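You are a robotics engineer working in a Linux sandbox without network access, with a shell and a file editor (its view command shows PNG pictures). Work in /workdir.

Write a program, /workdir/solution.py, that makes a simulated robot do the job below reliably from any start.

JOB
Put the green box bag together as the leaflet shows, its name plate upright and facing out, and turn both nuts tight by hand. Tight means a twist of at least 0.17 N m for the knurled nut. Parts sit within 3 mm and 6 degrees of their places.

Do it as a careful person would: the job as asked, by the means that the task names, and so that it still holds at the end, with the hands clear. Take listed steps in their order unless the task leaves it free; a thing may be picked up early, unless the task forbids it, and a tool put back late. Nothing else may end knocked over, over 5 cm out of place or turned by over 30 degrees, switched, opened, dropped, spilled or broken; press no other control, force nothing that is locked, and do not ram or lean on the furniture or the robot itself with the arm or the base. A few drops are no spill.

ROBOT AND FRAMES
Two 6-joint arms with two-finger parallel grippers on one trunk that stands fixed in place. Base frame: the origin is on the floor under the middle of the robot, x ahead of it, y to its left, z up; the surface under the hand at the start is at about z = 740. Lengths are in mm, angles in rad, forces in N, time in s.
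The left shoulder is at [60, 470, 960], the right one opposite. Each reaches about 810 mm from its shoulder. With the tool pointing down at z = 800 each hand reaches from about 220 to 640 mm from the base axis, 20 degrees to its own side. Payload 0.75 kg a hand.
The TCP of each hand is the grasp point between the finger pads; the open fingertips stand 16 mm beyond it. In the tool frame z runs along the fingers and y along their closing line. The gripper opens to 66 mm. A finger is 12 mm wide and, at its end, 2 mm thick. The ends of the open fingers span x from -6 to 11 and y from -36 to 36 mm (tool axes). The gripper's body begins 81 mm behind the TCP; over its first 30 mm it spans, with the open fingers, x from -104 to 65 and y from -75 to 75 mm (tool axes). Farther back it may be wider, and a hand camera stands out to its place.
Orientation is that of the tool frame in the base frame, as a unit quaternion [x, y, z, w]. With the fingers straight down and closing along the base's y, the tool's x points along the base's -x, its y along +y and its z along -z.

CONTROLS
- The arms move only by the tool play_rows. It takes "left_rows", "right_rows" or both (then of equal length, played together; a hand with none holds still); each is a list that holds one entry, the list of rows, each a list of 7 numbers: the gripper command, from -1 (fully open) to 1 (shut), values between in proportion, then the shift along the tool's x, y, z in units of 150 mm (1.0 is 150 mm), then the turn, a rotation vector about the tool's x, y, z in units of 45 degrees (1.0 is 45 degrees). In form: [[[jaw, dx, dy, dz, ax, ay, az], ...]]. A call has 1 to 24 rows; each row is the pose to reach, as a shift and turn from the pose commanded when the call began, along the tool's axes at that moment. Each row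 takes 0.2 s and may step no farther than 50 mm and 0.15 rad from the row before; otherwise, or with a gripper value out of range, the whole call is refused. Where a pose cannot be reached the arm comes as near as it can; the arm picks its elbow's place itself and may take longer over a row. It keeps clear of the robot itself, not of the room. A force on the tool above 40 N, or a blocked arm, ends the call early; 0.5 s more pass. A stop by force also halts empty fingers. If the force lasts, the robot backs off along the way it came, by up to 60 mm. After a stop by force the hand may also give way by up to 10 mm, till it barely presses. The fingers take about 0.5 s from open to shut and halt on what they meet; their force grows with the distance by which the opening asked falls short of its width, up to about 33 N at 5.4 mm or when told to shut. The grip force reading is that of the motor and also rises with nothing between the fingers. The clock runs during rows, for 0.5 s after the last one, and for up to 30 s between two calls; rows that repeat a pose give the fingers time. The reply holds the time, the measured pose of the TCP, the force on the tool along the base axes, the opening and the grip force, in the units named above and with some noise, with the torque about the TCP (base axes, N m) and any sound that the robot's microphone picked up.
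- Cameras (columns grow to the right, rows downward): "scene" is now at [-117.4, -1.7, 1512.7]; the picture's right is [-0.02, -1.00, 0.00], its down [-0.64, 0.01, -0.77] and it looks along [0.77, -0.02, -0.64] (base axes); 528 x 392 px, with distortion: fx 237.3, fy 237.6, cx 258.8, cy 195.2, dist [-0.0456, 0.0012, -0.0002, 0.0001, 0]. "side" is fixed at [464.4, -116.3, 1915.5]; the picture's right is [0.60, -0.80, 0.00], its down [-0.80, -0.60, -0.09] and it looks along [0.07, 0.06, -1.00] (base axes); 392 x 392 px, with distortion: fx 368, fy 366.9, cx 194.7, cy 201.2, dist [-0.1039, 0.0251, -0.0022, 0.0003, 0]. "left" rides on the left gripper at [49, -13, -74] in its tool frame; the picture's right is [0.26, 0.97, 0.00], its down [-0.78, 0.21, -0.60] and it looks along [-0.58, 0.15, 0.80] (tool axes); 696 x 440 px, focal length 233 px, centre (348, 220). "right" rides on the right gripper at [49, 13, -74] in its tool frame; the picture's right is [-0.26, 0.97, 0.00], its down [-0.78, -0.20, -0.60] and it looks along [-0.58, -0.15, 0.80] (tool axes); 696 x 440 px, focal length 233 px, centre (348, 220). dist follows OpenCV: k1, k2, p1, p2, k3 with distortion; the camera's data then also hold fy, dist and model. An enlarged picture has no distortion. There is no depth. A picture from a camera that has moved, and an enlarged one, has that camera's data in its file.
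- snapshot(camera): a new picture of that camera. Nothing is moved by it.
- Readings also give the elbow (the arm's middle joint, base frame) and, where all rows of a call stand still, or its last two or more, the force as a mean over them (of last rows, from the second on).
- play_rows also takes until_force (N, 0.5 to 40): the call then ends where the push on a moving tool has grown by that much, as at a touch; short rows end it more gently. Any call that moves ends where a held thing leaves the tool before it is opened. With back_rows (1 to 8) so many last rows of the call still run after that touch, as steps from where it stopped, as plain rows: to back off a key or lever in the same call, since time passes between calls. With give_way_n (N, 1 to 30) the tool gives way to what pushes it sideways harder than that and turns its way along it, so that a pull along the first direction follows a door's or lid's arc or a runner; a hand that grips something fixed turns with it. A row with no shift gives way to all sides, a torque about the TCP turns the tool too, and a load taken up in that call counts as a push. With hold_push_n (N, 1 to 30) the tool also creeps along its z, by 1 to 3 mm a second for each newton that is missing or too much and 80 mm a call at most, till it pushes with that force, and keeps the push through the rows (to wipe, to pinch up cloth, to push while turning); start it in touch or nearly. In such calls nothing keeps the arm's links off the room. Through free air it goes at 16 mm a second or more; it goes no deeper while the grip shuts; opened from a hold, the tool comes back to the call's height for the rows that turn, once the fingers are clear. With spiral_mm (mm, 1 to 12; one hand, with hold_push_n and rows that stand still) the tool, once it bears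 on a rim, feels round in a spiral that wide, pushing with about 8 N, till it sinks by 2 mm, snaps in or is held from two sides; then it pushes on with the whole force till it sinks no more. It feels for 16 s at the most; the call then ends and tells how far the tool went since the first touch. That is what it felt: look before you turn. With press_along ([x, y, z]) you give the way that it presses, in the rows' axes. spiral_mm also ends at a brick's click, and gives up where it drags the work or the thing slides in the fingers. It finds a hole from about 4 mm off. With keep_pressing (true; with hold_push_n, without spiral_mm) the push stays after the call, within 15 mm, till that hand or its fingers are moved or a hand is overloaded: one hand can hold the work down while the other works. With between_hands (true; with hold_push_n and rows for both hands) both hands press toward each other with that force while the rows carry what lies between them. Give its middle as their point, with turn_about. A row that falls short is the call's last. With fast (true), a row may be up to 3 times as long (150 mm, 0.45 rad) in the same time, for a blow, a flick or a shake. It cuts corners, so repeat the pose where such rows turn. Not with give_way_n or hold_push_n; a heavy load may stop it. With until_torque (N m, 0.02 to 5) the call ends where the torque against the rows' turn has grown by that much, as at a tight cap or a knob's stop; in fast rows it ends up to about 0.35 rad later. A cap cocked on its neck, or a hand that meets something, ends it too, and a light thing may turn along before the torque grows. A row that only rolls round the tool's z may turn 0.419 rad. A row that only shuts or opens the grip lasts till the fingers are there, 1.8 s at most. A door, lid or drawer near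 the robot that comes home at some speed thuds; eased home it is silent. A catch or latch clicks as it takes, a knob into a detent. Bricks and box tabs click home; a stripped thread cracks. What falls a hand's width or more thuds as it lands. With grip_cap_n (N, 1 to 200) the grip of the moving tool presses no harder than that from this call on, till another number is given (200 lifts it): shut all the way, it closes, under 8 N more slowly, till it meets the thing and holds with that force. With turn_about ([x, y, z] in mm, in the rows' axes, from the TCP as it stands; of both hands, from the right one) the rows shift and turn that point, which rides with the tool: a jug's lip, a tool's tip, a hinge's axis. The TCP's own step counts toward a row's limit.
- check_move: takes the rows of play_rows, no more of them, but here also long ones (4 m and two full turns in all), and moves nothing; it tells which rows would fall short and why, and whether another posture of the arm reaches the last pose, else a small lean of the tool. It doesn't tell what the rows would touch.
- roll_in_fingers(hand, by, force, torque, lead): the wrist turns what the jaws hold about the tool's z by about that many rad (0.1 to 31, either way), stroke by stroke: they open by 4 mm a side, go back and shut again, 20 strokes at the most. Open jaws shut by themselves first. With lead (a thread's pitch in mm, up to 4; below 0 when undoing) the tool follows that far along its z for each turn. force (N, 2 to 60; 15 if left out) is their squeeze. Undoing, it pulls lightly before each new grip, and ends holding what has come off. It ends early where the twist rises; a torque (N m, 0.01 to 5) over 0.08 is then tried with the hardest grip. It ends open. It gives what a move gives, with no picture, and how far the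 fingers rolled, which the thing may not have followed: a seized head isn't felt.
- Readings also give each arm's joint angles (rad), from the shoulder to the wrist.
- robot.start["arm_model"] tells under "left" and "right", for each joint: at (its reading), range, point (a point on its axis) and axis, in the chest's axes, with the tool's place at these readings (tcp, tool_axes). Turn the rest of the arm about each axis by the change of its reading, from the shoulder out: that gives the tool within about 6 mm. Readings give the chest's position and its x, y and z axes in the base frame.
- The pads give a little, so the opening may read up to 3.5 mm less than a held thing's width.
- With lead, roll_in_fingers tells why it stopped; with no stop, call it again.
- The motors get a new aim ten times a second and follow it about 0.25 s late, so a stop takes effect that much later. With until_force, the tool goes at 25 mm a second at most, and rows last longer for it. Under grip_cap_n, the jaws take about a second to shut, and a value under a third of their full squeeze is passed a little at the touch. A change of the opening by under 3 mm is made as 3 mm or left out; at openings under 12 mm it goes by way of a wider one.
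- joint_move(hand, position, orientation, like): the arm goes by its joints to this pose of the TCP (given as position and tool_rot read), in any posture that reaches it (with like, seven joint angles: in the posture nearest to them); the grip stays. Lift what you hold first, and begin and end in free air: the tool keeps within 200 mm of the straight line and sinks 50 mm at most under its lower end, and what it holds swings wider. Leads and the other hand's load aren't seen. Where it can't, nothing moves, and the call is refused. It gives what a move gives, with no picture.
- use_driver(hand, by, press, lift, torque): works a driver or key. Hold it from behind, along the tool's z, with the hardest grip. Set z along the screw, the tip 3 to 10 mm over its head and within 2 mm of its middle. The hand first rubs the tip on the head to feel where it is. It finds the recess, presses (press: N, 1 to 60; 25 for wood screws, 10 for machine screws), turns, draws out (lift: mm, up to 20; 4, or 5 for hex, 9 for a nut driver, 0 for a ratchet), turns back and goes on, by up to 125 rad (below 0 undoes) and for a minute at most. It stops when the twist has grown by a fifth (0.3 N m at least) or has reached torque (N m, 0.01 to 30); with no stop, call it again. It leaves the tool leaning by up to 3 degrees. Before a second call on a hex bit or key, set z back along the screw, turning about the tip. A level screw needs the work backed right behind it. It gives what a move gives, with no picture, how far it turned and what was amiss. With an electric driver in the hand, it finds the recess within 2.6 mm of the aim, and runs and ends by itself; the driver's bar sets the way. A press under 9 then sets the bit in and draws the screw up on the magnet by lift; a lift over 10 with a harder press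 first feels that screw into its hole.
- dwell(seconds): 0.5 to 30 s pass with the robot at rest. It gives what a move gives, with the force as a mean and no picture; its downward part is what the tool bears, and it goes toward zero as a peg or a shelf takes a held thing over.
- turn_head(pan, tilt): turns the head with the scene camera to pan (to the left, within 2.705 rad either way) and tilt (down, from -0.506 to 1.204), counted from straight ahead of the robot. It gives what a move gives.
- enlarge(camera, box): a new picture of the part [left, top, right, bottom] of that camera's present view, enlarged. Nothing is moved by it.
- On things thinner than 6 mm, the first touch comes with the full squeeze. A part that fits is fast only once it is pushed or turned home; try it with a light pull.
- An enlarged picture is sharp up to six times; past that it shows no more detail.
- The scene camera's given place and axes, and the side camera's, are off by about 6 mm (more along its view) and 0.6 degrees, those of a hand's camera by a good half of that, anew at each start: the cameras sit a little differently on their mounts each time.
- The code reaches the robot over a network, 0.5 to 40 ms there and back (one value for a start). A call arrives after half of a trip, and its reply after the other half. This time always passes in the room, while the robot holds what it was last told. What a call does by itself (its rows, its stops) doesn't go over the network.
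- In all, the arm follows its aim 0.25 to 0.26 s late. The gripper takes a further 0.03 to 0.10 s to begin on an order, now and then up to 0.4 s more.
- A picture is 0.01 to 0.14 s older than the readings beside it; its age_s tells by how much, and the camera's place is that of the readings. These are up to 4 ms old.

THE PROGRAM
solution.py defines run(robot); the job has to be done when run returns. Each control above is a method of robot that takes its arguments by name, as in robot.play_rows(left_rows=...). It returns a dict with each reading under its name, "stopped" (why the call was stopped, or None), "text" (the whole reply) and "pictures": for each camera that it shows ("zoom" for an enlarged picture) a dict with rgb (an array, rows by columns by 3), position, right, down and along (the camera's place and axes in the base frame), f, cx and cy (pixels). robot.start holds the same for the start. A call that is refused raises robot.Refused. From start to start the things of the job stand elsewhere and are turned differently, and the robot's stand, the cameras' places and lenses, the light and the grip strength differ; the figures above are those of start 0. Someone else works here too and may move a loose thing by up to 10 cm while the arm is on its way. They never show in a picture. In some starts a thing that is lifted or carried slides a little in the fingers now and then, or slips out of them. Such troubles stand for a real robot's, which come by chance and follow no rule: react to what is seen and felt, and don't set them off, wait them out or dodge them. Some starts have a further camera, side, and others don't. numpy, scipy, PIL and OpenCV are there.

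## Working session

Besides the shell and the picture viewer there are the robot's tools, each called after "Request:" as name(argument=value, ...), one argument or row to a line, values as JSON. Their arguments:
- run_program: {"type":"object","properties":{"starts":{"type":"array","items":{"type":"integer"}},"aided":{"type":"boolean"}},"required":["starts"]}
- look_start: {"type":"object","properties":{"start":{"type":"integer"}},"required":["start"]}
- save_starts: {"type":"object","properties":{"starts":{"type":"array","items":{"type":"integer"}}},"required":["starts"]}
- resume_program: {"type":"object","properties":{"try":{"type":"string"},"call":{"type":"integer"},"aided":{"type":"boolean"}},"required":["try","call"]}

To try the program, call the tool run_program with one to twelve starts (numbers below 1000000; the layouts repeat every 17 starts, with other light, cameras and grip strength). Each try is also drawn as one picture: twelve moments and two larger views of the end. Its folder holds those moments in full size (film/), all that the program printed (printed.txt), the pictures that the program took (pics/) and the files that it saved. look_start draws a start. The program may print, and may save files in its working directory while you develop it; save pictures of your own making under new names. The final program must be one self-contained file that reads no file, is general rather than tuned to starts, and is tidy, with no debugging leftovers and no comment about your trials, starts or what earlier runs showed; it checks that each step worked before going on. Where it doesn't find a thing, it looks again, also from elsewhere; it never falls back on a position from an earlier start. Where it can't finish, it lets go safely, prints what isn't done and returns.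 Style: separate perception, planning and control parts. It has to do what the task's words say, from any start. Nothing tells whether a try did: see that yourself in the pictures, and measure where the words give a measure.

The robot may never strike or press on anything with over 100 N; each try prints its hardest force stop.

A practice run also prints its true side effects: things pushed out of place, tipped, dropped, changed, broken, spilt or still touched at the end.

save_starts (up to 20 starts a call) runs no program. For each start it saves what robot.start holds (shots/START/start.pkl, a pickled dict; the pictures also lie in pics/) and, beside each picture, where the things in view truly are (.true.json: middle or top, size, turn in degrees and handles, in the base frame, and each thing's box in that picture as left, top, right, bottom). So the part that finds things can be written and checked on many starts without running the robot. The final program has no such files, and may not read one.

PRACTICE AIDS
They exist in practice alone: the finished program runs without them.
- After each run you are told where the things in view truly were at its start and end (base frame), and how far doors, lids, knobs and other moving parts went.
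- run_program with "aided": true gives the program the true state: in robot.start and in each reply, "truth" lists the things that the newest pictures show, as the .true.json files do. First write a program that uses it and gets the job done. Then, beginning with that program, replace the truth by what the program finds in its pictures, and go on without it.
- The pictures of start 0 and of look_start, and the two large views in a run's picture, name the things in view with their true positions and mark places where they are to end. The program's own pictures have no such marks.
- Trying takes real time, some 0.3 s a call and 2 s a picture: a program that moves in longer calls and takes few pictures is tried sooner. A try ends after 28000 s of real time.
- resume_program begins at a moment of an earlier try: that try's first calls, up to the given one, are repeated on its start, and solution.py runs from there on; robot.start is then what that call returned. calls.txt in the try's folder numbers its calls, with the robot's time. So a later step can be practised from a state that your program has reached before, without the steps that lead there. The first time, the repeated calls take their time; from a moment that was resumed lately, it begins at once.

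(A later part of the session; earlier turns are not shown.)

```bash
cd /workdir && cat src/g_search.py src/h_eyes.py src/i_planning.py src/j_plans.py
```

```text
# =============================================================================
# Perception: finding things on the table by colour and outline
# =============================================================================

WORK_AREA = np.array([[195.0, -560.0], [750.0, 560.0]])
MAYBE = 0.3
# Hue (degrees, as against the table's colour), its range, and the least strength of colour.
HUES = {"green": (152, 25, 0.2), "red": (-3, 20, 0.45), "brass": (72, 10, 0.3), "tan": (56, 9, 0.17),
        "steel": (210, 35, 0.08), "amber": (47, 13, 0.42)}


def template(bodies, count=110):
    """Points just inside and a little outside the outer edges of some (shape, pose) bodies, with their materials."""
    columns = []
    for shape, place in bodies:
        inside, outside = (shape.at + way * unit(shape.n1 + shape.n2) for way in (-2.0, 5.0))
        hull = ConvexHull(shape.points).equations
        exposed = (outside @ hull[:, :3].T + hull[:, 3]).max(1) > 2
        telling = shape.trusted & (shape.outer < 0) & (shape.inner != MATERIAL["steel"])
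        columns.append((apply(place, inside), apply(place, outside), shape.inner, shape.length * telling * (0.1 + exposed)))
    inside, outside, materials, lengths = map(np.concatenate, zip(*columns))
    sums = np.cumsum(lengths / np.sqrt(np.bincount(materials, lengths)[materials] + 1e-9))
    pick = np.searchsorted(sums, (np.arange(count) + 0.5) / count * sums[-1])
    return inside[pick], outside[pick], materials[pick]


class Sorted:
    """A picture sorted into materials. What is dark or taken up by a known body may hide anything."""

    def __init__(self, picture, eye, known):
        self.picture, self.eye = picture, eye
        tones = tone(picture.smooth) - self._table_tone()
        hue, strength = np.arctan2(tones[..., 1], tones[..., 0]), norm(tones[..., :2])
        unknown = self._taken_up(known) | ((tones[..., 2] < -0.75) & (strength < 0.17))
        self.maps = {}
        for name, (middle, reach, least) in HUES.items():
            likeness = np.exp(-0.5 * (wrapped(hue - middle * DEG) / (reach * DEG)) ** 4)
            likeness *= np.clip(2 * strength / least - 1.3, 0, 1)
            self.maps[MATERIAL[name]] = np.where(unknown, MAYBE, likeness).astype(np.float32)

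    def _table_tone(self):
        pixels = self.picture.pixels(self.eye, box(*np.linspace(*WORK_AREA, 60).T, (TABLE,)))[None]
        tones = tone(self.picture.colours(pixels))[self.picture.holds(pixels)]
        return np.median(tones[tones[:, 2] >= np.percentile(tones[:, 2], 40)], 0)

    def _taken_up(self, bodies):
        mask = np.zeros(self.picture.size[::-1], np.uint8)
        for shape, place in bodies:
            for corners in shape.corners:
                corners = apply(place, corners)
                if apply(inverse(self.eye), corners)[:, 2].min() > 20:
                    cv2.fillConvexPoly(mask, cv2.convexHull(self.picture.pixels(self.eye, corners).astype(np.int32)), 1)
        return cv2.dilate(mask, np.ones((5, 5), np.uint8)) > 0

    def likeness(self, material, points):
        """How likely the material is at a table (two axes) of points; below zero where they are out of view."""
        pixels = self.picture.pixels(self.eye, points).astype(np.float32)
        values = cv2.remap(self.maps[material], pixels, None, cv2.INTER_LINEAR, borderMode=cv2.BORDER_REPLICATE)
        return np.where(self.picture.holds(pixels, 0), values, np.float32(-1))


class Overview:
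    """Some pictures of the table, in which to try a thing at every place and turn."""

    CELL, BORDER = 3.0, 50

    def __init__(self, pictures, world, known):
        self.views = [Sorted(picture, world.place(picture.camera), world.bodies(known)) for picture in pictures]
        low, high = WORK_AREA[0] - self.BORDER * self.CELL, WORK_AREA[1] + self.BORDER * self.CELL
        self.grid = np.stack(np.meshgrid(*map(np.arange, low, high, [self.CELL] * 2), indexing="ij"), -1)
        self.levels = {}

    def _likeness(self, material, points):
        values = np.max([view.likeness(material, points) for view in self.views], 0)
        return np.where(values < 0, np.float32(MAYBE), values)

    def _level(self, material, z):
        if (material, z) not in self.levels:
            points = np.dstack([self.grid, np.full(self.grid.shape[:2], TABLE + z)])
            self.levels[material, z] = self._likeness(material, points)
        return self.levels[material, z]

    def score(self, body):
        """How much of a body shows at its place; well under MAYBE means that it isn't there."""
        points, _, materials = template([body])
        return sum(self._likeness(m, points[None, materials == m]).sum() for m in set(materials)) / len(points)

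    def matches(self, bodies, turns, most=3):
        """The best (score, pose) for a group of bodies that stands on the table, at one of the turns."""
        inside, outside, materials = template(bodies)
        rows, columns = np.array(self.grid.shape[:2]) - 2 * self.BORDER
        scores = np.zeros((len(turns), rows, columns), np.float32)
        for points, weight in ((outside, -0.5), (inside, 1.0)):
            levels = [self._level(m, 3 * round(z / 3)) for m, z in zip(materials, points[:, 2])]
            for score, yaw in zip(scores, turns):
                cells = np.round((points @ rot_z(yaw).T)[:, :2] / self.CELL).astype(int) + self.BORDER
                score += weight / len(points) * sum(level[i:i + rows, j:j + columns] for level, (i, j) in zip(levels, cells))
        found = []
        for _ in range(most):
            k, i, j = np.unravel_index(scores.argmax(), scores.shape)
            at = self.grid[i + self.BORDER, j + self.BORDER]
            found.append((scores[k, i, j], pose((*at, TABLE), rot_z(turns[k]))))
            scores[:, max(i - 6, 0):i + 7, max(j - 6, 0):j + 7] = 0
        return [(score, place) for score, place in found if score > 0.25]


def guesses(overview, name, stock):
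    """Poses that the colours suggest for a thing that carries a stock of parts, best first."""
    kind, found = kind_of(name), []
    loads = [(kind_of(part).shape, offset) for part, offset in stock.items()]
    on_stands = [shift(z=offsets[name][2, 3]) for offsets in STOCK.values() if name in offsets]
    for rest in kind.rests + on_stands:
        period = 360 / len(kind.alike) if rest[2, 2] > 0.9 else 360
        turns = [0.0] if kind.is_round else np.arange(0, period, 4) * DEG
        found += [(score - 0.12 * (rest[2, 2] < 0.9), place @ rest)
                  for score, place in overview.matches([(kind.shape, rest)] + loads, turns)]
    return sorted(found, key=lambda guess: -guess[0])[:5]


# =============================================================================
# Perception: taking pictures and keeping the world up to date
# =============================================================================

SLIDES = spread(3, 0, 0, 2), spread(18, 0, 0, 10)
SLIPS = np.array([1.5, 0.3, 1.5, 0.02, 0.04, 0.02]), np.array([5, 0.5, 5, 0.03, 0.15, 0.03])


class Eyes:
    def __init__(self, link, world, pictures):
        self.link, self.world = link, world
        self.whole = {camera: Picture(camera, pictures[camera]) for camera in ("scene", *HANDS)}

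    def picture(self, camera, points=None, margin=8.0):
        """A new picture, enlarged as far as the points and a margin (mm) round them allow."""
        whole = self.whole[camera]
        eye = self.world.place(whole.camera)
        low, size = np.zeros(2), whole.size
        if points is not None:
            depth = apply(inverse(eye), points)[:, 2]
            pixels = whole.pixels(eye, points)
            seen = (depth > 20) & whole.holds(pixels, -60)
            if seen.any():
                border = (margin * whole.f / depth[seen])[:, None]
                corners = np.clip([(pixels[seen] - border).min(0), (pixels[seen] + border).max(0)], 0, whole.size)
                size = whole.size * np.clip(((corners[1] - corners[0]) / whole.size).max(), 1 / 6, 1)
                low = np.clip(corners.mean(0) - size / 2, 0, whole.size - size)
        if size[0] > 0.9 * whole.size[0]:
            return Picture(camera, self.link.call("snapshot", camera=camera)["pictures"][camera])
        reply = self.link.call("enlarge", camera=camera, box=np.r_[low, low + size].tolist())
        return Picture(camera, reply["pictures"]["zoom"])

    def outline(self, names):
        return np.vstack([apply(place, shape.cloud) for shape, place in self.world.bodies(names)])

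    def _track(self, picture, name):
        """Measures a thing. If it doesn't fit well where it was, it may have slid: on the table, or in the fingers."""
        world, parent = self.world, self.world.parent[name]
        if parent in HANDS:
            slides, about = SLIPS, world.place(parent) @ pose(PAD)
        else:
            slides, about = SLIDES if parent is None else (), pose(world.place(name)[:3, 3])
        start = world.snapshot()
        share = world.measure(picture, name)
        best = share or 0.0, world.snapshot()
        for slide in slides:
            if share is None or best[0] > 0.8:
                break
            world.restore(start)
            world.shake(name, slide * [1, 1, 1, 1, 1, not kind_of(name).is_round], about)
            wider = world.measure(picture, name) or 0.0
            if wider > max(best[0] + 0.08, 0.72):
                best = wider, world.snapshot()
        world.restore(best[1])
        return best[0] >= ENOUGH_EDGES

    def look(self, camera, names, points=None, also=()):
        """Measures the things, and in passing some more, in one picture; returns those that were seen."""
        doubt = max(np.sqrt(np.trace(self.world.doubt(camera + " camera", name)[:3, :3])) for name in names)
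        picture = self.picture(camera, self.outline(names) if points is None else points, 6 + 3 * doubt)
        seen = {name for name in names if self._track(picture, name)}
        return seen | {name for name in also if name in self.world.local
                       and (self.world.measure(picture, name) or 0) >= ENOUGH_EDGES}

    def _table_pictures(self, camera):
        if camera != "scene":
            return [self.picture(camera)]
        return [self.picture(camera, np.vstack([box((215, 750), ys, (TABLE,)), box((720,), ys, (TABLE + 90,))]), 0)
                for ys in ((-20, 520), (-520, 20))]

    def _confirm(self, camera, name, place, stock):
        """Takes a closer picture of a guess, and keeps it if the edges bear it out."""
        world, saved = self.world, self.world.snapshot()
        world.put(name, place, spread(4, 0.1, 0.1, 0.1 if kind_of(name).is_round else 3))
        for part, offset in stock.items():
            world.put(part, offset, spread(1.0, 0.2, 0.7, 0.7), name)
        seen = self.look(camera, [*stock, name])
        if not seen - ({name} if stock else set()):
            world.restore(saved)
            return False
        for part in stock:
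            world.attach(part, None)
        return True

    def find(self, names, camera="scene"):
        """Searches the table for things; returns those that are still missing."""
        for name in names:
            self.world.forget(name)
        pictures = self._table_pictures(camera)
        for name in names:
            if name not in self.world.local:
                stock = {part: offset for part, offset in STOCK.get(name, {}).items() if part not in self.world.local}
                overview = Overview(pictures, self.world, self.world.things())
                any(self._confirm(camera, name, place, stock) for _, place in guesses(overview, name, stock))
        return [name for name in names if name not in self.world.local]

    def moved(self, names):
        """Those of the things that the scene camera shows to be gone from their places."""
        overview = Overview(self._table_pictures("scene"), self.world, ())
        return [name for name, body in zip(names, self.world.bodies(names)) if overview.score(body) < 0.22]


# =============================================================================
# Planning: keeping clear of things
# =============================================================================

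BACK_OF_TABLE = np.array([(780, y, z) for y in range(-350, 351, 10) for z in range(740, 1001, 20)], float)


class Surroundings:
    """What one arm must keep clear of, as points."""

    def __init__(self, world, hand, leave_out=()):
        self.world, self.hand = world, hand
        self.held = [(kind_of(name).shape, world.relative(hand, name)) for name in world.riding_on(hand)]
        bodies = world.bodies([name for name in world.things()
                               if name not in leave_out and name not in world.riding_on(hand)])
        tool = world.place(other(hand))
        bodies += arm_bodies(other(hand), world.joints[other(hand)], tool) + finger_bodies(tool, WIDEST)
        self.things = np.vstack([apply(place, shape.cloud) for shape, place in bodies] + [BACK_OF_TABLE])

    def _distance(self, bodies, points, within):
        for shape, place in bodies:
            middle, radius = apply(place, (shape.low + shape.high) / 2), norm(shape.high - shape.low) / 2
            near = points[(np.abs(points - middle) < radius + within).all(1)]
            within = shape.distance(apply(inverse(place), near), within)
        return within

    def finger_room(self, tool, gap):
        return self._distance(finger_bodies(tool, gap), self.things, 30.0)

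    def body_room(self, tool, q):
        """Room round the hand's body and the forearm; the robot's base plate asks for more than things do."""
        bodies = arm_bodies(self.hand, q, tool)[:2]
        corners = apply(tool, HAND_BODY.points)
        over_plate = np.maximum(corners[:, 0] - BASE_PLATE.high[0], corners[:, 2] - BASE_PLATE.high[2]).min()
        return min(self._distance(bodies, self.things, 40.0), corners[:, 2].min() - TABLE, over_plate - 5)

    def load_room(self, tool):
        return self._distance([(shape, tool @ local) for shape, local in self.held], self.things, 40.0)

    def cost(self, tool, gap, finger_room=2.0):
        """What speaks against having the tool here; infinite if it can't be."""
        q = self.world.joints_for(self.hand, tool)
        in_joints = room_in_joints(q)
        if in_joints < 0 or apply(tool, FINGER_TIP)[:, 2].min() < TABLE - 1.5:
            return np.inf
        fingers = self.finger_room(tool, gap)
        body = self.body_room(tool, q) if fingers >= finger_room else 0
        if body < 7:
            return np.inf
        return 6 * max(0.25 - in_joints, 0) + max(25 - body, 0) / 8 + max(6 - fingers, 0) / 8 + 0.05 * abs(q[5])

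    def reaches(self, tool):
        return room_in_joints(self.world.joints_for(self.hand, tool)) >= 0

    def _raised(self, tool, by):
        """Joint angles for the tool raised, and drawn in or out as far as its reach asks."""
        inward = unit((SHOULDER[self.hand] - tool[:3, 3] + TOOL_LENGTH * tool[:3, 2]) * [1, 1, 0])
        choices = (self.world.joints_for(self.hand, pose(by * UP + way * inward) @ tool)
                   for way in (0, *range(8, 160, 8), *range(-15, -150, -15)))
        return next((q for q in choices if room_in_joints(q) >= 0), None)

    def _tightness(self, path, gap):
        """By how much (mm) a path comes closer to things than it should; near its ends it may be as close as they."""
        joints = np.vstack([np.linspace(a, b, int(np.abs(b - a).max() / 0.05) + 2) for a, b in zip(path, path[1:])])
        tools = [self.world.tool_at(self.hand, q) for q in joints]
        room = np.array([min(self.finger_room(tool, gap), self.body_room(tool, q), self.load_room(tool),
                             self._over_plate(tool)) for tool, q in zip(tools, joints)])
        wanted = np.full(len(room), 24.0)
        for end in (0, -1):
            way = np.array([norm((tool[:3, 3] - tools[end][:3, 3])[:2]) for tool in tools])
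            wanted = np.minimum(wanted, min(room[end], 24) - 4 + 0.5 * way)
        return (wanted - room).max()

    def _over_plate(self, tool):
        points = np.vstack([apply(tool @ local, box(*zip(shape.low, shape.high))) for shape, local in self.held]
                           + [tool[None, :3, 3] + 16 * tool[:3, 2]])
        return np.maximum(points[:, 0] - BASE_PLATE.high[0], points[:, 2] - BASE_PLATE.high[2]).min()

    def route(self, goal, gap):
        """Joint angles that lead to a pose: straight up, over everything, and straight down."""
        start = self.world.place(self.hand)
        best = np.inf, None
        for level in max(start[2, 3], goal[2, 3]) + np.arange(0, 260, 30):
            legs = [[self._raised(tool, by) for by in np.linspace(0, level - tool[2, 3], 6)[1:]] for tool in (start, goal)]
            path = [self.world.joints[self.hand], *legs[0], *legs[1][::-1], self.world.joints_for(self.hand, goal)]
            path = [q for q in path if q is not None]
            best = min(best, (self._tightness(path, gap), path), key=lambda pair: pair[0])
            if best[0] <= 0:
                break
        return best[1]


# =============================================================================
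# Planning: which hand takes a part, how, and where to
# =============================================================================

LIFT = 28.0
FINGER_PLAY = 1.2


class Grip:
    """A way to hold a part: the tool's pose in the part's frame. A nut is held close to the wrist's own axis."""

    def __init__(self, pinch, lean, flipped, on_axis):
        corner_drop = 5 * (abs(np.cos(lean)) + abs(np.sin(lean)) - 1)
        pad = PAD * [0.3, 1, 1] if on_axis else PAD
        self.tool = (pinch.frame @ shift(z=-corner_drop) @ pose(axes=rot_y(lean) @ rot_z(np.pi * flipped))
                     @ pose(-pad))
        self.pinch, self.lean, self.width = pinch, abs(lean), pinch.width
        self.opening, self.parting = min(pinch.width + 20, WIDEST), min(pinch.width + 10, WIDEST)


@lru_cache(None)
def all_grips(name):
    shape = kind_of(name).shape
    grips = [Grip(pinch, lean, flipped, name.startswith("nut") and lean == 0) for pinch in kind_of(name).pinches
             for lean in np.r_[-50:51:5] * DEG for flipped in (0, 1)]
    return [grip for grip in grips if HAND_BODY.distance(apply(inverse(grip.tool), shape.cloud), 10) > 7]


def slant(tool):
    return np.arccos(np.clip(-tool[2, 2], -1, 1))


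def seat_of(world, name):
    """Where a part belongs, going by what it slides into."""
    seats = [world.place(host) @ inverse(SEATS.get(host, np.eye(4))) @ SEATS[name] for host in fit_of(name).hosts]
    return nudged(seats[0], step_between(seats[0], seats[-1]) / 2)


def ways_round(name):
    """The turns that make no difference to a part."""
    kind = kind_of(name)
    return [pose(axes=rot_z(a)) for a in np.arange(12) * 30 * DEG] if kind.is_round else kind.alike


def lead_in(name, turned, corner):
    """Poses of a part, as against its seat, that bring it in. A snug part dips one lower corner in on a slant, until
    that lies against the wall, and comes upright as it sinks; so it finds its way from 2 mm off."""
    fit, half = fit_of(name), kind_of(name).shape.high
    toward, snug = fit.snug * np.array([*corner, 0]), fit.snug.sum()
    drop = 5.5 if snug == 2 else 6.5
    tilt = np.array([-toward[1] * drop / (2 * half[1]), toward[0] * drop / (2 * half[0]), 0])
    stages = [(-3.1, -3, 1), (2.1, 7.5, 1)] + [(2.0, 12.5, 0.9)] * int(snug == 2) + [(0.5, drop * snug + 9, 0)]
    return [pose(toward * (half + aside) + (0, fit.bias, fit.entry - depth), turn(share * tilt))
            @ pose(-toward * half) @ turned for aside, depth, share in stages[:None if snug else 2]]


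class Carry:
    """A hand, its grip, and where the part is to go: a pose on the table, or a turn in its seat."""

    def __init__(self, cost=np.inf, hand=None, grip=None, goal=None):
        self.cost, self.hand, self.grip, self.goal = cost, hand, grip, goal


class Planner:
    """Plans for one part."""

    def __init__(self, world, name, banned=()):
        self.world, self.name, self.banned = world, name, banned
        self.around = {hand: Surroundings(world, hand, [name, *world.riding_on(name)]) for hand in HANDS}

    def _cost(self, hand, tool, gap, rise, finger_room=2.0):
        """Of having the tool here, if it can also rise from here."""
        top = raised(tool, rise)
        if norm(apply(top, (0, 0, -TOOL_LENGTH)) - SHOULDER[hand]) > 615 or not self.around[hand].reaches(top):
            return np.inf
        return self.around[hand].cost(tool, gap, finger_room)

    def picks(self, place, wanted=lambda grip: True):
        """The ways to take the part from a place, the most upright grips first: (least cost, hand, grip)."""
        grips = [(grip.pinch.cost + (max(grip.lean, slant(place @ grip.tool)) / (20 * DEG)) ** 2, grip)
                 for grip in all_grips(self.name) if wanted(grip) and slant(place @ grip.tool) < 51 * DEG]
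        return [(cost, hand, grip) for cost, grip in sorted(grips, key=lambda pair: pair[0])
                for hand in HANDS if (hand, grip) not in self.banned]

    def _pick_cost(self, hand, grip, place):
        return self._cost(hand, place @ grip.tool, grip.opening, 50)

    def release_height(self, hand, tool, gap):
        """How far above its seat the part has to be let go, for the fingers to stay clear."""
        fit = fit_of(self.name)
        heights = np.arange(fit.last, np.clip(fit.entry - 12, 1, 30), 1.5)
        return next((h for h in heights if min(self.around[hand].finger_room(raised(tool, h), g)
                                               for g in (gap - 10, gap)) >= FINGER_PLAY), None)

    def seating(self, hand, grip, in_hand=None):
        """The best way round to bring the part to its seat."""
        best, seat, rise = Carry(), seat_of(self.world, self.name), fit_of(self.name).entry + LIFT
        for turned in ways_round(self.name):
            tool = seat @ turned @ (grip.tool if in_hand is None else in_hand)
            if slant(tool) < 53 * DEG and self.around[hand].reaches(raised(tool, rise)):
                height = self.release_height(hand, tool, grip.parting)
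                if height is not None:
                    cost = self._cost(hand, raised(tool, height), grip.parting, rise - height, FINGER_PLAY) + height / 10
                    best = min(best, Carry(cost, hand, grip, turned), key=lambda carry: carry.cost)
        return best

    def to_seat(self, place):
        def fits(grip):
            return grip.pinch.steady and (grip.lean == 0 or not self.name.startswith("nut"))

        best, seat = Carry(), seat_of(self.world, self.name)
        hands = [hand for hand in HANDS if norm((seat[:3, 3] - SHOULDER[hand])[:2]) < 580]
        for least, hand, grip in self.picks(place, fits):
            if least > best.cost - 0.5:
                break
            cost = least + self._pick_cost(hand, grip, place) if hand in hands else np.inf
            if cost < best.cost - 0.5:
                carry = self.seating(hand, grip)
                carry.cost += cost
                best = min(best, carry, key=lambda one: one.cost)
        return best

    def _feasible_picks(self, place):
        found = [(least + self._pick_cost(hand, grip, place), hand, grip) for least, hand, grip in self.picks(place)]
        return sorted((pick for pick in found if pick[0] < np.inf), key=lambda pick: pick[0])

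    def _to_place(self, picks, goal, limit=np.inf):
        best = Carry()
        for cost, hand, grip in picks:
            if cost > min(best.cost, limit) - 0.5:
                break
            if slant(goal @ grip.tool) < 51 * DEG:
                carry = Carry(cost + self._cost(hand, goal @ grip.tool, grip.parting, 50), hand, grip, goal)
                best = min(best, carry, key=lambda one: one.cost)
        return best

    def room_at(self, goal):
        return kind_of(self.name).shape.distance(apply(inverse(goal), self.around["left"].things), 60.0)

    def to_one_of(self, goals):
        """The best carry to the first of the goals that is free and within reach."""
        picks = self._feasible_picks(self.world.place(self.name))
        carries = (self._to_place(picks, goal) for goal in goals if self.room_at(goal) > 15)
        return next((carry for carry in carries if carry.hand), Carry())

    def relay(self, keep_clear=None):
        """A carry to a free place on the table from which the part can go to its seat."""
        place, seat = self.world.place(self.name), seat_of(self.world, self.name)[:3, 3]
        picks, best, hits = self._feasible_picks(place), Carry(), 0
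        handy = np.array([400.0, 240.0 * np.sign(seat[1] if abs(seat[1]) > 60 else place[1, 3]), TABLE])
        spots = box(range(260, 580, 35), range(-420, 421, 35), (TABLE,))
        for spot in spots[np.argsort(norm(spots - handy))]:
            goals = [pose(spot, rot_z(yaw)) for yaw in np.arange(12) * 30 * DEG]
            carries = [self._to_place(picks, goal, best.cost) for goal in goals
                       if self.room_at(goal) > 35 and not (keep_clear and keep_clear(self.name, goal))]
            for carry in sorted(carries, key=lambda one: one.cost)[:1 if kind_of(self.name).is_round else 4]:
                if carry.cost < best.cost:
                    carry.cost += self.to_seat(carry.goal).cost
                    best, hits = min(best, carry, key=lambda one: one.cost), hits + (carry.cost < np.inf)
            if hits >= 5:
                break
        return best
```

```bash
cd /workdir && cat src/k_control.py src/l_hands.py src/m_job.py; cat exp/devhook.py; cat v.py
```

```text
# =============================================================================
# Control: the arms
# =============================================================================

class Setback(Exception):
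    """A move or a step didn't work out."""


class Link:
    """Calls the robot, and hands each reply's readings to the world."""

    def __init__(self, robot, world):
        self.robot, self.world, self.last = robot, world, robot.start
        self._read(robot.start)

    def _read(self, reply):
        self.last = reply
        for hand in HANDS:
            q = np.delete(reply[hand + "_joint angles"], 2)
            slope = jacobian(hand, q)[:3]
            miss = reply[hand + "_position"] - forward(hand, q)[:3, 3]
            q = q + slope.T @ np.linalg.solve(slope @ slope.T + 150 ** 2 * np.eye(3), miss)
            self.world.read(hand, q, reply[hand + "_finger_gap"])

    def call(self, control, **arguments):
        try:
            reply = getattr(self.robot, control)(**arguments)
        except self.robot.Refused as refusal:
            raise Setback(f"{control} was refused: {refusal}") from refusal
        if "left_joint angles" in reply:
            self._read(reply)
        return reply


class Arm:
    """The joints stop short of their command by their friction. That is made up for, and a pose is met best when
    every joint comes in from the same side each time."""

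    FRICTION = np.array([2.3, 14, 4.5, 2.7, 2, 3.4]) / 1000
    RUN_UP = np.array([16, 20, 12, 22, 14, 22]) / 1000
    EASE_IN = (0.3, 0.55, 0.75, 0.88, 0.96, 1.0)

    def __init__(self, link, world, hand):
        self.link, self.world, self.hand = link, world, hand
        self.command, self.opening = world.joints[hand], WIDEST
        self.sag, self.side = np.array([0, 18, 7, 0, 2, 0]) / 1000, np.ones(6)

    @property
    def tool(self):
        return self.world.place(self.hand)

    @property
    def gap(self):
        return self.world.gap[self.hand]

    def _rows(self, commands):
        start = inverse(forward(self.hand, self.command))
        steps = [step_between(np.eye(4), start @ forward(self.hand, q)) for q in commands]
        jaw = 1 - 2 * self.opening / WIDEST
        return {self.hand + "_rows": [[[jaw, *(s[:3] / 150).tolist(), *(s[3:] / (45 * DEG)).tolist()] for s in steps]]}

    def _play(self, commands, **options):
        for first in range(0, len(commands), 24):
            part = commands[first:first + 24]
            reply = self.link.call("play_rows", **self._rows(part), **options)
            self.command = part[-1]
            if reply["stopped"] or np.abs(self.world.joints[self.hand] - self.command).max() > 0.15:
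                self.command = self.world.joints[self.hand] - self.sag
                raise Setback(f"the {self.hand} arm was stopped: {reply['stopped']}")

    def _aim(self):
        """The joint angles that the present command is meant to give."""
        return self.command + self.sag - self.FRICTION * self.side

    def _commands(self, joints):
        """Commands that bring the joints to these angles one after another, in spite of sag and friction."""
        commands, before = [], self._aim()
        for q in joints:
            turning = (q - before) * self.side < -0.002
            self.side = np.where(turning, -self.side, self.side)
            before = np.where((q - before) * self.side > 0, q, before)
            commands.append(q - self.sag + self.FRICTION * self.side)
        return commands

    def _learn(self, rate):
        self.sag = self.sag + rate * (self.world.joints[self.hand] - self._aim())

    def _paced(self, path, pace):
        """Rows along a path of joint angles, starting and ending gently."""
        fine = np.vstack([np.linspace(a, b, int(np.abs(b - a).max() / 0.04) + 2) for a, b in zip(path, path[1:])])
        tools = [forward(self.hand, q) for q in fine]
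        steps = np.array([step_between(a, b) for a, b in zip(tools, tools[1:])])
        time = np.r_[0, np.cumsum(np.maximum(norm(steps[:, :3]), 290 * norm(steps[:, 3:])) / pace + 1e-9)]
        count = int(np.ceil(time[-1])) + 2
        rates = np.minimum(np.minimum(np.arange(1, count + 1), np.arange(count, 0, -1)), 3)
        rates = rates if 3 * time[-1] <= 1.05 * rates.sum() else np.insert(rates, count // 2, 3)
        at = np.cumsum(rates) / rates.sum() * time[-1]
        return list(np.array([np.interp(at, time, joint) for joint in fine.T]).T)

    def follow(self, path, pace=30.0, free=True):
        self._play(self._commands(self._paced(path, pace)))
        if free:
            self._learn(0.6)

    def line(self, *goals, pace=8.0):
        """Goes straight to one pose after another."""
        start = self.world.tool_at(self.hand, self._aim())
        tools = [start]
        for a, b in zip((start, *goals), goals):
            step = step_between(a, b)
            count = int(max(norm(step[:3]), 200 * norm(step[3:])) / 15) + 1
            tools += [nudged(a, step * (k + 1) / count) for k in range(count)]
        self.follow([self.world.joints_for(self.hand, tool) for tool in tools], pace, free=False)

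    def travel(self, goal):
        self.follow(Surroundings(self.world, self.hand).route(goal, max(self.gap, self.opening)))

    def jump(self, q):
        """Goes by its joints through free air; this also tells the robot the command outright."""
        tool = forward(self.hand, q)
        self.link.call("joint_move", hand=self.hand, position=tool[:3, 3].tolist(),
                       orientation=Rotation.from_matrix(tool[:3, :3]).as_quat().tolist(), like=np.insert(q, 2, 0).tolist())
        self.command = q

    def miss(self, goal, points, along):
        """How far points that ride on the tool are from where they should be: across a direction, and along it."""
        off = apply(self.tool, points) - apply(goal, points)
        return norm(off - np.outer(off @ along, along)).max(), np.abs(off @ along).max()

    def settle(self, goal, points, along, tolerance, tries=10):
        """Comes in along a direction, again and again, until the points (tool frame) are where the goal has them."""
        q = self.world.joints_for(self.hand, goal)
        back = self.world.joints_for(self.hand, pose(-12 * along) @ goal)
        side = np.where(q - back < -0.003, -1.0, 1.0)
        run_up = back - side * self.RUN_UP
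        for k in range(tries):
            self._play(self._commands(self._paced([self._aim(), back], 20) + [run_up]
                                      + [run_up + (q - run_up) * share for share in self.EASE_IN]))
            across, short = self.miss(goal, points, along)
            self._learn(0.85 if across > 2 or short > 3 else 0.4)
            if max(across / tolerance, short / 1.2) < 1 + 0.1 * k:
                return True
        return False

    def open_to(self, opening):
        self.opening = min(opening, WIDEST)
        self._play([self.command] * 3)

    def shut(self, force):
        self.opening = 0.0
        self._play([self.command] * 5, grip_cap_n=force)

    def allowed(self, path):
        """Whether the robot itself sees nothing against these joint angles."""
        return "short" not in self.link.call("check_move", **self._rows(path))["text"]


# =============================================================================
# Control: what a hand does with a part
# =============================================================================

HOME = {hand: backward(hand, pose((200, 620 * side, 1050), pointing_down(0.3 * side))) for hand, side in SIDE.items()}
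TIGHT = 0.26
GENTLE_GRIP, FULL_GRIP = 9, 200


class Hand:
    def __init__(self, link, world, eyes, name):
        self.link, self.world, self.eyes, self.name = link, world, eyes, name
        self.arm, self.part, self.grip = Arm(link, world, name), None, None

    def park(self):
        if np.abs(self.world.joints[self.name] - HOME[self.name]).max() > 0.1:
            self.arm.travel(self.world.tool_at(self.name, HOME[self.name]))

    def _tool_for(self, place):
        """The tool's pose that has the held part at a place."""
        return place @ inverse(self.world.relative(self.name, self.part))

    def _underside(self):
        """The held part's lower corners, in the tool frame."""
        shape = kind_of(self.part).shape
        return apply(self.world.relative(self.name, self.part), box(*zip(shape.low[:2], shape.high[:2]), (0,)))

    def _see(self, names, also=()):
        missing = set(names) - self.eyes.look(self.name, names, also=also)
        if missing:
            raise Setback(f"the {self.name} hand doesn't see the {' and '.join(sorted(missing))}")

    def _check_hold(self):
        if not self.grip.width - 4.5 - 10 * self.grip.pinch.soft < self.arm.gap < self.grip.width + 2.5:
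            raise Setback(f"the {self.name} hand has no proper hold of the {self.part}")

    def _lift(self):
        """How high a part is lifted before it goes anywhere; the bag droops in the fingers."""
        return LIFT + (22 if self.part == "bag" else 4)

    def _check_load(self):
        self._check_hold()
        if self.part != "bag":
            self._see([self.part])

    def _note_hold(self):
        """The pads have centred the part and squared it up."""
        frame = self.world.relative(self.name, self.part) @ self.grip.pinch.frame
        across = frame[:3, 1] * np.sign(frame[1, 1])
        squared = pose(frame[:3, 3] * [1, 0, 1], turn(np.cross(across, Y)) @ frame[:3, :3])
        self.world.put(self.part, squared @ inverse(self.grip.pinch.frame), np.full(6, 1e-3), self.name)
        self.world.shake(self.part, np.array([1.2, 0.4, 1.0, 0.015, 0.025, 0.015]), self.arm.tool @ pose(PAD))
        if self.grip.pinch.soft:
            self.world.shapes[self.part] = lining_shape(round(2 * self.arm.gap + 2) / 2)

    def take(self, part, grip):
        world, arm = self.world, self.arm

        def tool(height=0.0):
            return raised(world.place(part) @ grip.tool, height)

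        shape = kind_of(part).shape
        depth = apply(world.place(part), shape.points)[:, 2].max() - apply(tool(), FINGER_TIP)[:, 2].min()
        arm.open_to(WIDEST)
        arm.travel(tool(depth + 25))
        self._see([part])
        arm.open_to(grip.opening)
        arm.settle(tool(depth + 4), FINGER_TIP[:4], -UP, 0.8)
        self._see([part])
        if arm.miss(tool(depth + 4), FINGER_TIP[:4], -UP)[0] > 1.0:
            arm.settle(tool(depth + 4), FINGER_TIP[:4], -UP, 0.8)
        arm.line(tool(), pace=5)
        arm.shut(GENTLE_GRIP if grip.pinch.soft else FULL_GRIP)
        self.part, self.grip = part, grip
        self._check_hold()
        self._note_hold()
        arm.line(raised(tool(), self._lift()), pace=6)
        self._check_load()

    def _let_go(self, parent, doubt, local=None):
        part, self.part = self.part, None
        self.arm.open_to(self.grip.parting)
        self.world.shapes[part] = kind_of(part).shape
        if local is None:
            self.world.attach(part, parent)
            self.world.shake(part, doubt)
        else:
            self.world.put(part, local, doubt, parent)
        top = apply(self.world.place(part), kind_of(part).shape.points)[:, 2].max()
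        tips = apply(self.arm.tool, FINGER_TIP)[:, 2].min()
        self.arm.line(raised(self.arm.tool, max(top - tips, 0) + 20))
        self.arm.open_to(WIDEST)

    def set_down(self, goal):
        part = self.part
        self.arm.travel(self._tool_for(raised(goal, self._lift())))
        self._check_load()
        self.arm.settle(self._tool_for(raised(goal, self._lift() - 25)), self._underside(), -UP, 2.0, tries=4)
        self.arm.line(self._tool_for(raised(goal, -1.5)), pace=3)
        place = self.world.place(part)
        self._let_go(None, spread(2.5, 0.1, 0.1, 1.5), pose((*place[:2, 3], TABLE), rot_z(yaw_of(place))))
        self._see([part])

    def _sight(self):
        """Measures the held part and what it goes into."""
        self._check_hold()
        part, hosts = self.part, fit_of(self.part).hosts
        mouth = apply(raised(seat_of(self.world, part), fit_of(part).entry),
                      box(*zip(kind_of(part).shape.low[:2] - 15, kind_of(part).shape.high[:2] + 15), (0,)))
        points = np.vstack([self.eyes.outline([part]), mouth])
        names = list(dict.fromkeys(["bag", *hosts, part]))
        seen = self.eyes.look("scene", names, points) | self.eyes.look(self.name, names, points)
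        if not {part, "bag"} <= seen:
            raise Setback(f"the {part} and the bag are not both in sight")

    def _stages(self, turned, corner):
        seat = seat_of(self.world, self.part)
        return [self._tool_for(seat @ stage) for stage in lead_in(self.part, turned, corner)]

    def _steadiness(self, stages):
        """A stroke is steadiest when the shoulder keeps sinking and the elbow is well bent."""
        first, last = (self.world.joints_for(self.name, tool) for tool in stages[:2])
        return min(last[1] - first[1], 0.005) / 0.01 + 2 * min(first[2], 1.0)

    def _line_up(self, turned, corner):
        """Brings the held part to the start of its lead-in, by sight."""
        for _ in range(3):
            start, end = self._stages(turned, corner)[:2]
            along = unit(step_between(start, end)[:3])
            self.arm.settle(start, self._underside(), along, 0.6)
            self._sight()
            across, short = self.arm.miss(self._stages(turned, corner)[0], self._underside(), along)
            if across < 0.9 and short < 1.6:
                break

    def _sinks_to(self, tool, pace, slack):
        self.arm.line(tool, pace=pace)
        left = apply(self.arm.tool, self._underside())[:, 2] - apply(tool, self._underside())[:, 2]
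        print("sinks", self.part, left.mean().round(1), np.array(self.arm.miss(tool, self._underside(), -UP)))
        return left.mean() < slack

    def _after_touch(self):
        self.world.shake("bag", spread(0.8, 0, 0, 0.3))
        self.world.shake(self.part, np.array([0.3, 0.1, 0.3, 0.005, 0.015, 0.005]), self.arm.tool @ pose(PAD))

    def _engage(self, turned):
        """Brings the held part a little way into its seat; tells whether it went in."""
        corner = max(box(BOTH, BOTH, (0,))[:, :2], key=lambda one: self._steadiness(self._stages(turned, one)))
        self._line_up(turned, corner)
        stages = self._stages(turned, corner)[1:]
        went = all(self._sinks_to(tool, 1.5, 4.0) for tool in stages)
        self._after_touch()
        if went:
            self._sight()
            height = apply(inverse(seat_of(self.world, self.part)) @ self.arm.tool, self._underside())[:, 2]
            print("engage", self.part, height.round(1), fit_of(self.part).entry)
            went = height.mean() < lead_in(self.part, turned, corner)[-1][2, 3] + 4.5
        return went

    def insert(self, turned):
        world, arm, part = self.world, self.arm, self.part

        def tool(height):
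            return self._tool_for(raised(seat_of(world, part), height) @ turned)

        entry = fit_of(part).entry
        arm.travel(tool(entry + 20))
        for _ in range(5):
            self._sight()
            if self._engage(turned):
                last = Planner(world, part).release_height(self.name, tool(0), self.grip.parting)
                steps = np.arange(last, entry - 25, 22)[::-1] if last < entry - 25 else [last]
                if all(self._sinks_to(tool(height), 5, 6.0) for height in steps):
                    break
            self._after_touch()
            arm.line(tool(entry + 15))
        else:
            raise Setback(f"the {part} doesn't go in")
        self._let_go("bag", spread(0.5, 1.5, 0.4, 0.4), SEATS[part])
        self._see([part], also=["bag"])

    def screw_on(self, turned):
        world, arm, part = self.world, self.arm, self.part

        def tool(height):
            return self._tool_for(raised(seat_of(world, part), height) @ turned)

        entry = fit_of(part).entry
        arm.travel(tool(entry + 20))
        self._sight()
        for _ in range(3):
            arm.settle(tool(entry + 3), self._underside(), -UP, 0.5)
            self._sight()
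            if arm.miss(tool(entry + 3), self._underside(), -UP)[0] < 0.8:
                break
        arm.line(tool(entry - 6), pace=1.5)
        print("nut at", apply(inverse(seat_of(world, part)), world.place(part)[:3, 3]))
        for _ in range(3):
            reply = self.link.call("roll_in_fingers", hand=self.name, by=25.0, force=15, torque=TIGHT, lead=1.0)
            print(reply["text"])
            print("nut at", apply(inverse(seat_of(world, part)), world.place(part)[:3, 3]))
        arm.command = world.joints[self.name] - arm.sag
        self._let_go("bag", spread(0.3, 3.0, 0.4, 0.1), SEATS[part])
        self._see([part], also=["bag"])


# =============================================================================
# The job
# =============================================================================

WORK_PLACE = pose((264, 12, TABLE), rot_z(-90 * DEG))
LOOSE_THINGS = ("bag", "holder", "rest", "lining", "handle", "nut 1", "nut 2", "washer 1", "washer 2")
VIEWS = (((300, 230, 1040), -35), ((420, 300, 1020), -85), ((330, 90, 1020), 10))


def in_work_place(name, place):
    points = apply(inverse(WORK_PLACE) @ place, kind_of(name).shape.cloud)
    return (np.abs(points[:, :2]) < (165, 95)).all(1).any()


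class Job:
    def __init__(self, robot):
        self.world = World(np.eye(4))
        self.link = Link(robot, self.world)
        self.link.call("turn_head", pan=0.0, tilt=0.8)
        scene = self.link.call("snapshot", camera="scene")["pictures"]["scene"]
        self.eyes = Eyes(self.link, self.world, dict(robot.start["pictures"], scene=scene))
        self.world.put("scene camera", self.eyes.whole["scene"].given, spread(6, 6, 0.6, 0.6))
        self.hands = {name: Hand(self.link, self.world, self.eyes, name) for name in HANDS}

    def survey(self):
        for hand in self.hands.values():
            hand.arm.jump(HOME[hand.name])
        missing = self.eyes.find(LOOSE_THINGS)
        for hand in self.hands.values():
            side = SIDE[hand.name]
            for place, yaw in VIEWS:
                hand.arm.travel(pose(np.multiply(place, (1, side, 1)), pointing_down(side * yaw * DEG, 10 * DEG)))
                picture = self.eyes.picture(hand.name)
                for name in [hand.name, *self.world.things()]:
                    if name not in STOCK:
                        self.world.measure(picture, name)
                if missing:
                    missing = self.eyes.find(missing, hand.name)
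            hand.park()

    def _carry(self, name, carry):
        if not carry.hand:
            raise Setback(f"no way is found to move the {name}")
        hand = self.hands[carry.hand]
        hand.take(name, carry.grip)
        hand.set_down(carry.goal)
        hand.park()

    def bring_bag(self):
        world = self.world
        for name in world.things():
            if name in SEATS and in_work_place(name, world.place(name)):
                planner, saved = Planner(world, name), world.snapshot()
                world.local["bag"] = WORK_PLACE
                carry = planner.relay(in_work_place)
                world.restore(saved)
                self._carry(name, carry)
        self._carry("bag", Planner(world, "bag").to_one_of([WORK_PLACE]))

    def fit(self, name):
        world = self.world
        if name not in world.local and self.eyes.find([name]):
            raise Setback(f"the {name} isn't found")
        carry = Planner(world, name).to_seat(world.place(name))
        if not carry.hand:
            self._carry(name, Planner(world, name).relay())
            carry = Planner(world, name).to_seat(world.place(name))
        hand = self.hands[carry.hand]
        hand.take(name, carry.grip)
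        (hand.screw_on if name.startswith("nut") else hand.insert)(carry.goal)
        hand.park()

    def sort_pairs(self):
        for kind in ("washer", "nut"):
            pair = [f"{kind} {k}" for k in (1, 2)]
            if all(name in self.world.local for name in pair) and np.diff([self.world.place(n)[1, 3] for n in pair]) > 0:
                self.world.swap(*pair)

    def run(self):
        self.survey()
        self.sort_pairs()
        self.bring_bag()
        for name in SEATS:
            self.fit(name)


def run(robot):
    Job(robot).run()


import pickle,time,sys,os,traceback
np.set_printoptions(precision=2,suppress=True,linewidth=160)
import builtins
_out=open('log.txt','w')
def print(*a,**k):
    builtins.print(*a,file=_out,flush=True)
    if str(a[0]).startswith(('EXC','Not done','Done')): builtins.print(*a)
LOG=[];MEAS=[];T0=time.time()
class Tap:
    def __init__(s,r): s._r=r;s.start=r.start;s.Refused=r.Refused;LOG.append(('start',{},r.start))
    def __getattr__(s,name):
        def f(**k):
            r=getattr(s._r,name)(**k);Tap.N+=1;LOG.append((name,k,r))
            if r.get('stopped'): print('  STOP',Tap.N,name,r['stopped'])
            t=r.get('text','')
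            for l in t.split('\n'):
                if 'sound' in l.lower() or 'hear' in l.lower() or 'thud' in l or 'click' in l: print('  SOUND',Tap.N,l[:200])
            return r
        return f
Tap.N=0
_measure=World.measure
def measure_(self,picture,name):
    before=self.snapshot();j=dict(self.joints);g=dict(self.gap);a=self.relative(picture.camera,name)
    share=_measure(self,picture,name);b=self.relative(picture.camera,name)
    d=step_between(np.eye(4),inverse(a)@b)*[1,1,1,57.3,57.3,57.3]
    if share is not None:
        MEAS.append(dict(call=Tap.N,name=name,share=share,before=before[:3]+(np.diag(before[3]).astype(np.float32),),after=self.snapshot()[:3],joints=j,gap=g,lw=float(self.shapes['lining'].high[1]*2)))
        print(f'   m{len(MEAS)-1} c{Tap.N} {picture.camera[:-7]} f{picture.f:.0f} {name} {share:.2f}',' '.join(f'{x:.1f}' for x in d))
    return share
World.measure=measure_
def _trace(cls,name,show=lambda s,a,r:''):
    fn=getattr(cls,name)
    def w(s,*a,**k):
        n=Tap.N;t=time.process_time()
        r=fn(s,*a,**k);print(f'{" " if cls is not Job else "== "}{name} c{n}-{Tap.N} {time.process_time()-t:.0f}s',show(s,a,r));return r
    setattr(cls,name,w)
_trace(Arm,'settle',lambda s,a,r:f"{r} miss {np.array(s.miss(*a[:3]))} sag {(s.sag*1000).round()}")
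_trace(Hand,'take',lambda s,a,r:f"{a[0]} {s.name} lean {a[1].lean/DEG:.0f} gap {s.arm.gap} off {step_between(inverse(a[1].tool),s.world.relative(s.name,a[0]))*[1,1,1,57.3,57.3,57.3]}")
for _n in ('set_down','insert','screw_on'): _trace(Hand,_n)
for _n in ('survey','bring_bag','fit'): _trace(Job,_n,lambda s,a,r:f"{a} t={time.time()-T0:.0f} clock {s.link.last.get('clock')} "+(str(step_between(SEATS[a[0]],s.world.relative('bag',a[0]))*[1,1,1,57.3,57.3,57.3]) if a else ''))
PLAY=[];_play=Arm._play
def play_(s,commands,**k):
    q0=s.world.joints[s.hand];c0=s.command
    try: _play(s,commands,**k)
    finally: PLAY.append(dict(call=Tap.N,hand=s.hand,q0=q0,c0=c0,commands=np.array(commands),q=s.world.joints[s.hand],side=s.side.copy(),sag=s.sag.copy(),by=sys._getframe(1).f_code.co_name,load=s.world.riding_on(s.hand)))
Arm._play=play_
_run=run
def run(robot):
    try: _run(Tap(robot))
    except Exception as e: print("EXC",repr(e),[f"{f.name}:{f.lineno}" for f in traceback.extract_tb(e.__traceback__) if f.name!="w"])
    finally:
        for _,_,r in LOG:
            for p in (r.get('pictures') or {}).values(): p.pop('rgb',None)
        pickle.dump(dict(log=LOG,meas=MEAS,play=PLAY),open('dev.pkl','wb'))
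# v.py RUN cols scale m12 c34 ...   (m: measurement overlay after; b: before; c: plain picture at call)
from dev import *
load_src(globals(),'i');R=Run(sys.argv[1],globals());sc=float(sys.argv[3]);ims=[]
for a in sys.argv[4:]:
    n=int(a[1:])
    if a[0]=='c': ims.append(overlay(R.world(0),R.picture(n),[],sc,text=a))
    elif a[0]=='a':
        c=R.meas[n]['call'];ms=[k for k,M in enumerate(R.meas) if M['call']==c];ims.append(R.show(ms[-1],sc,True,[R.meas[k]['name'] for k in ms]))
    else: ims.append(R.show(n,sc,a[0]=='m'))
sheet(ims,cols=int(sys.argv[2]))
```

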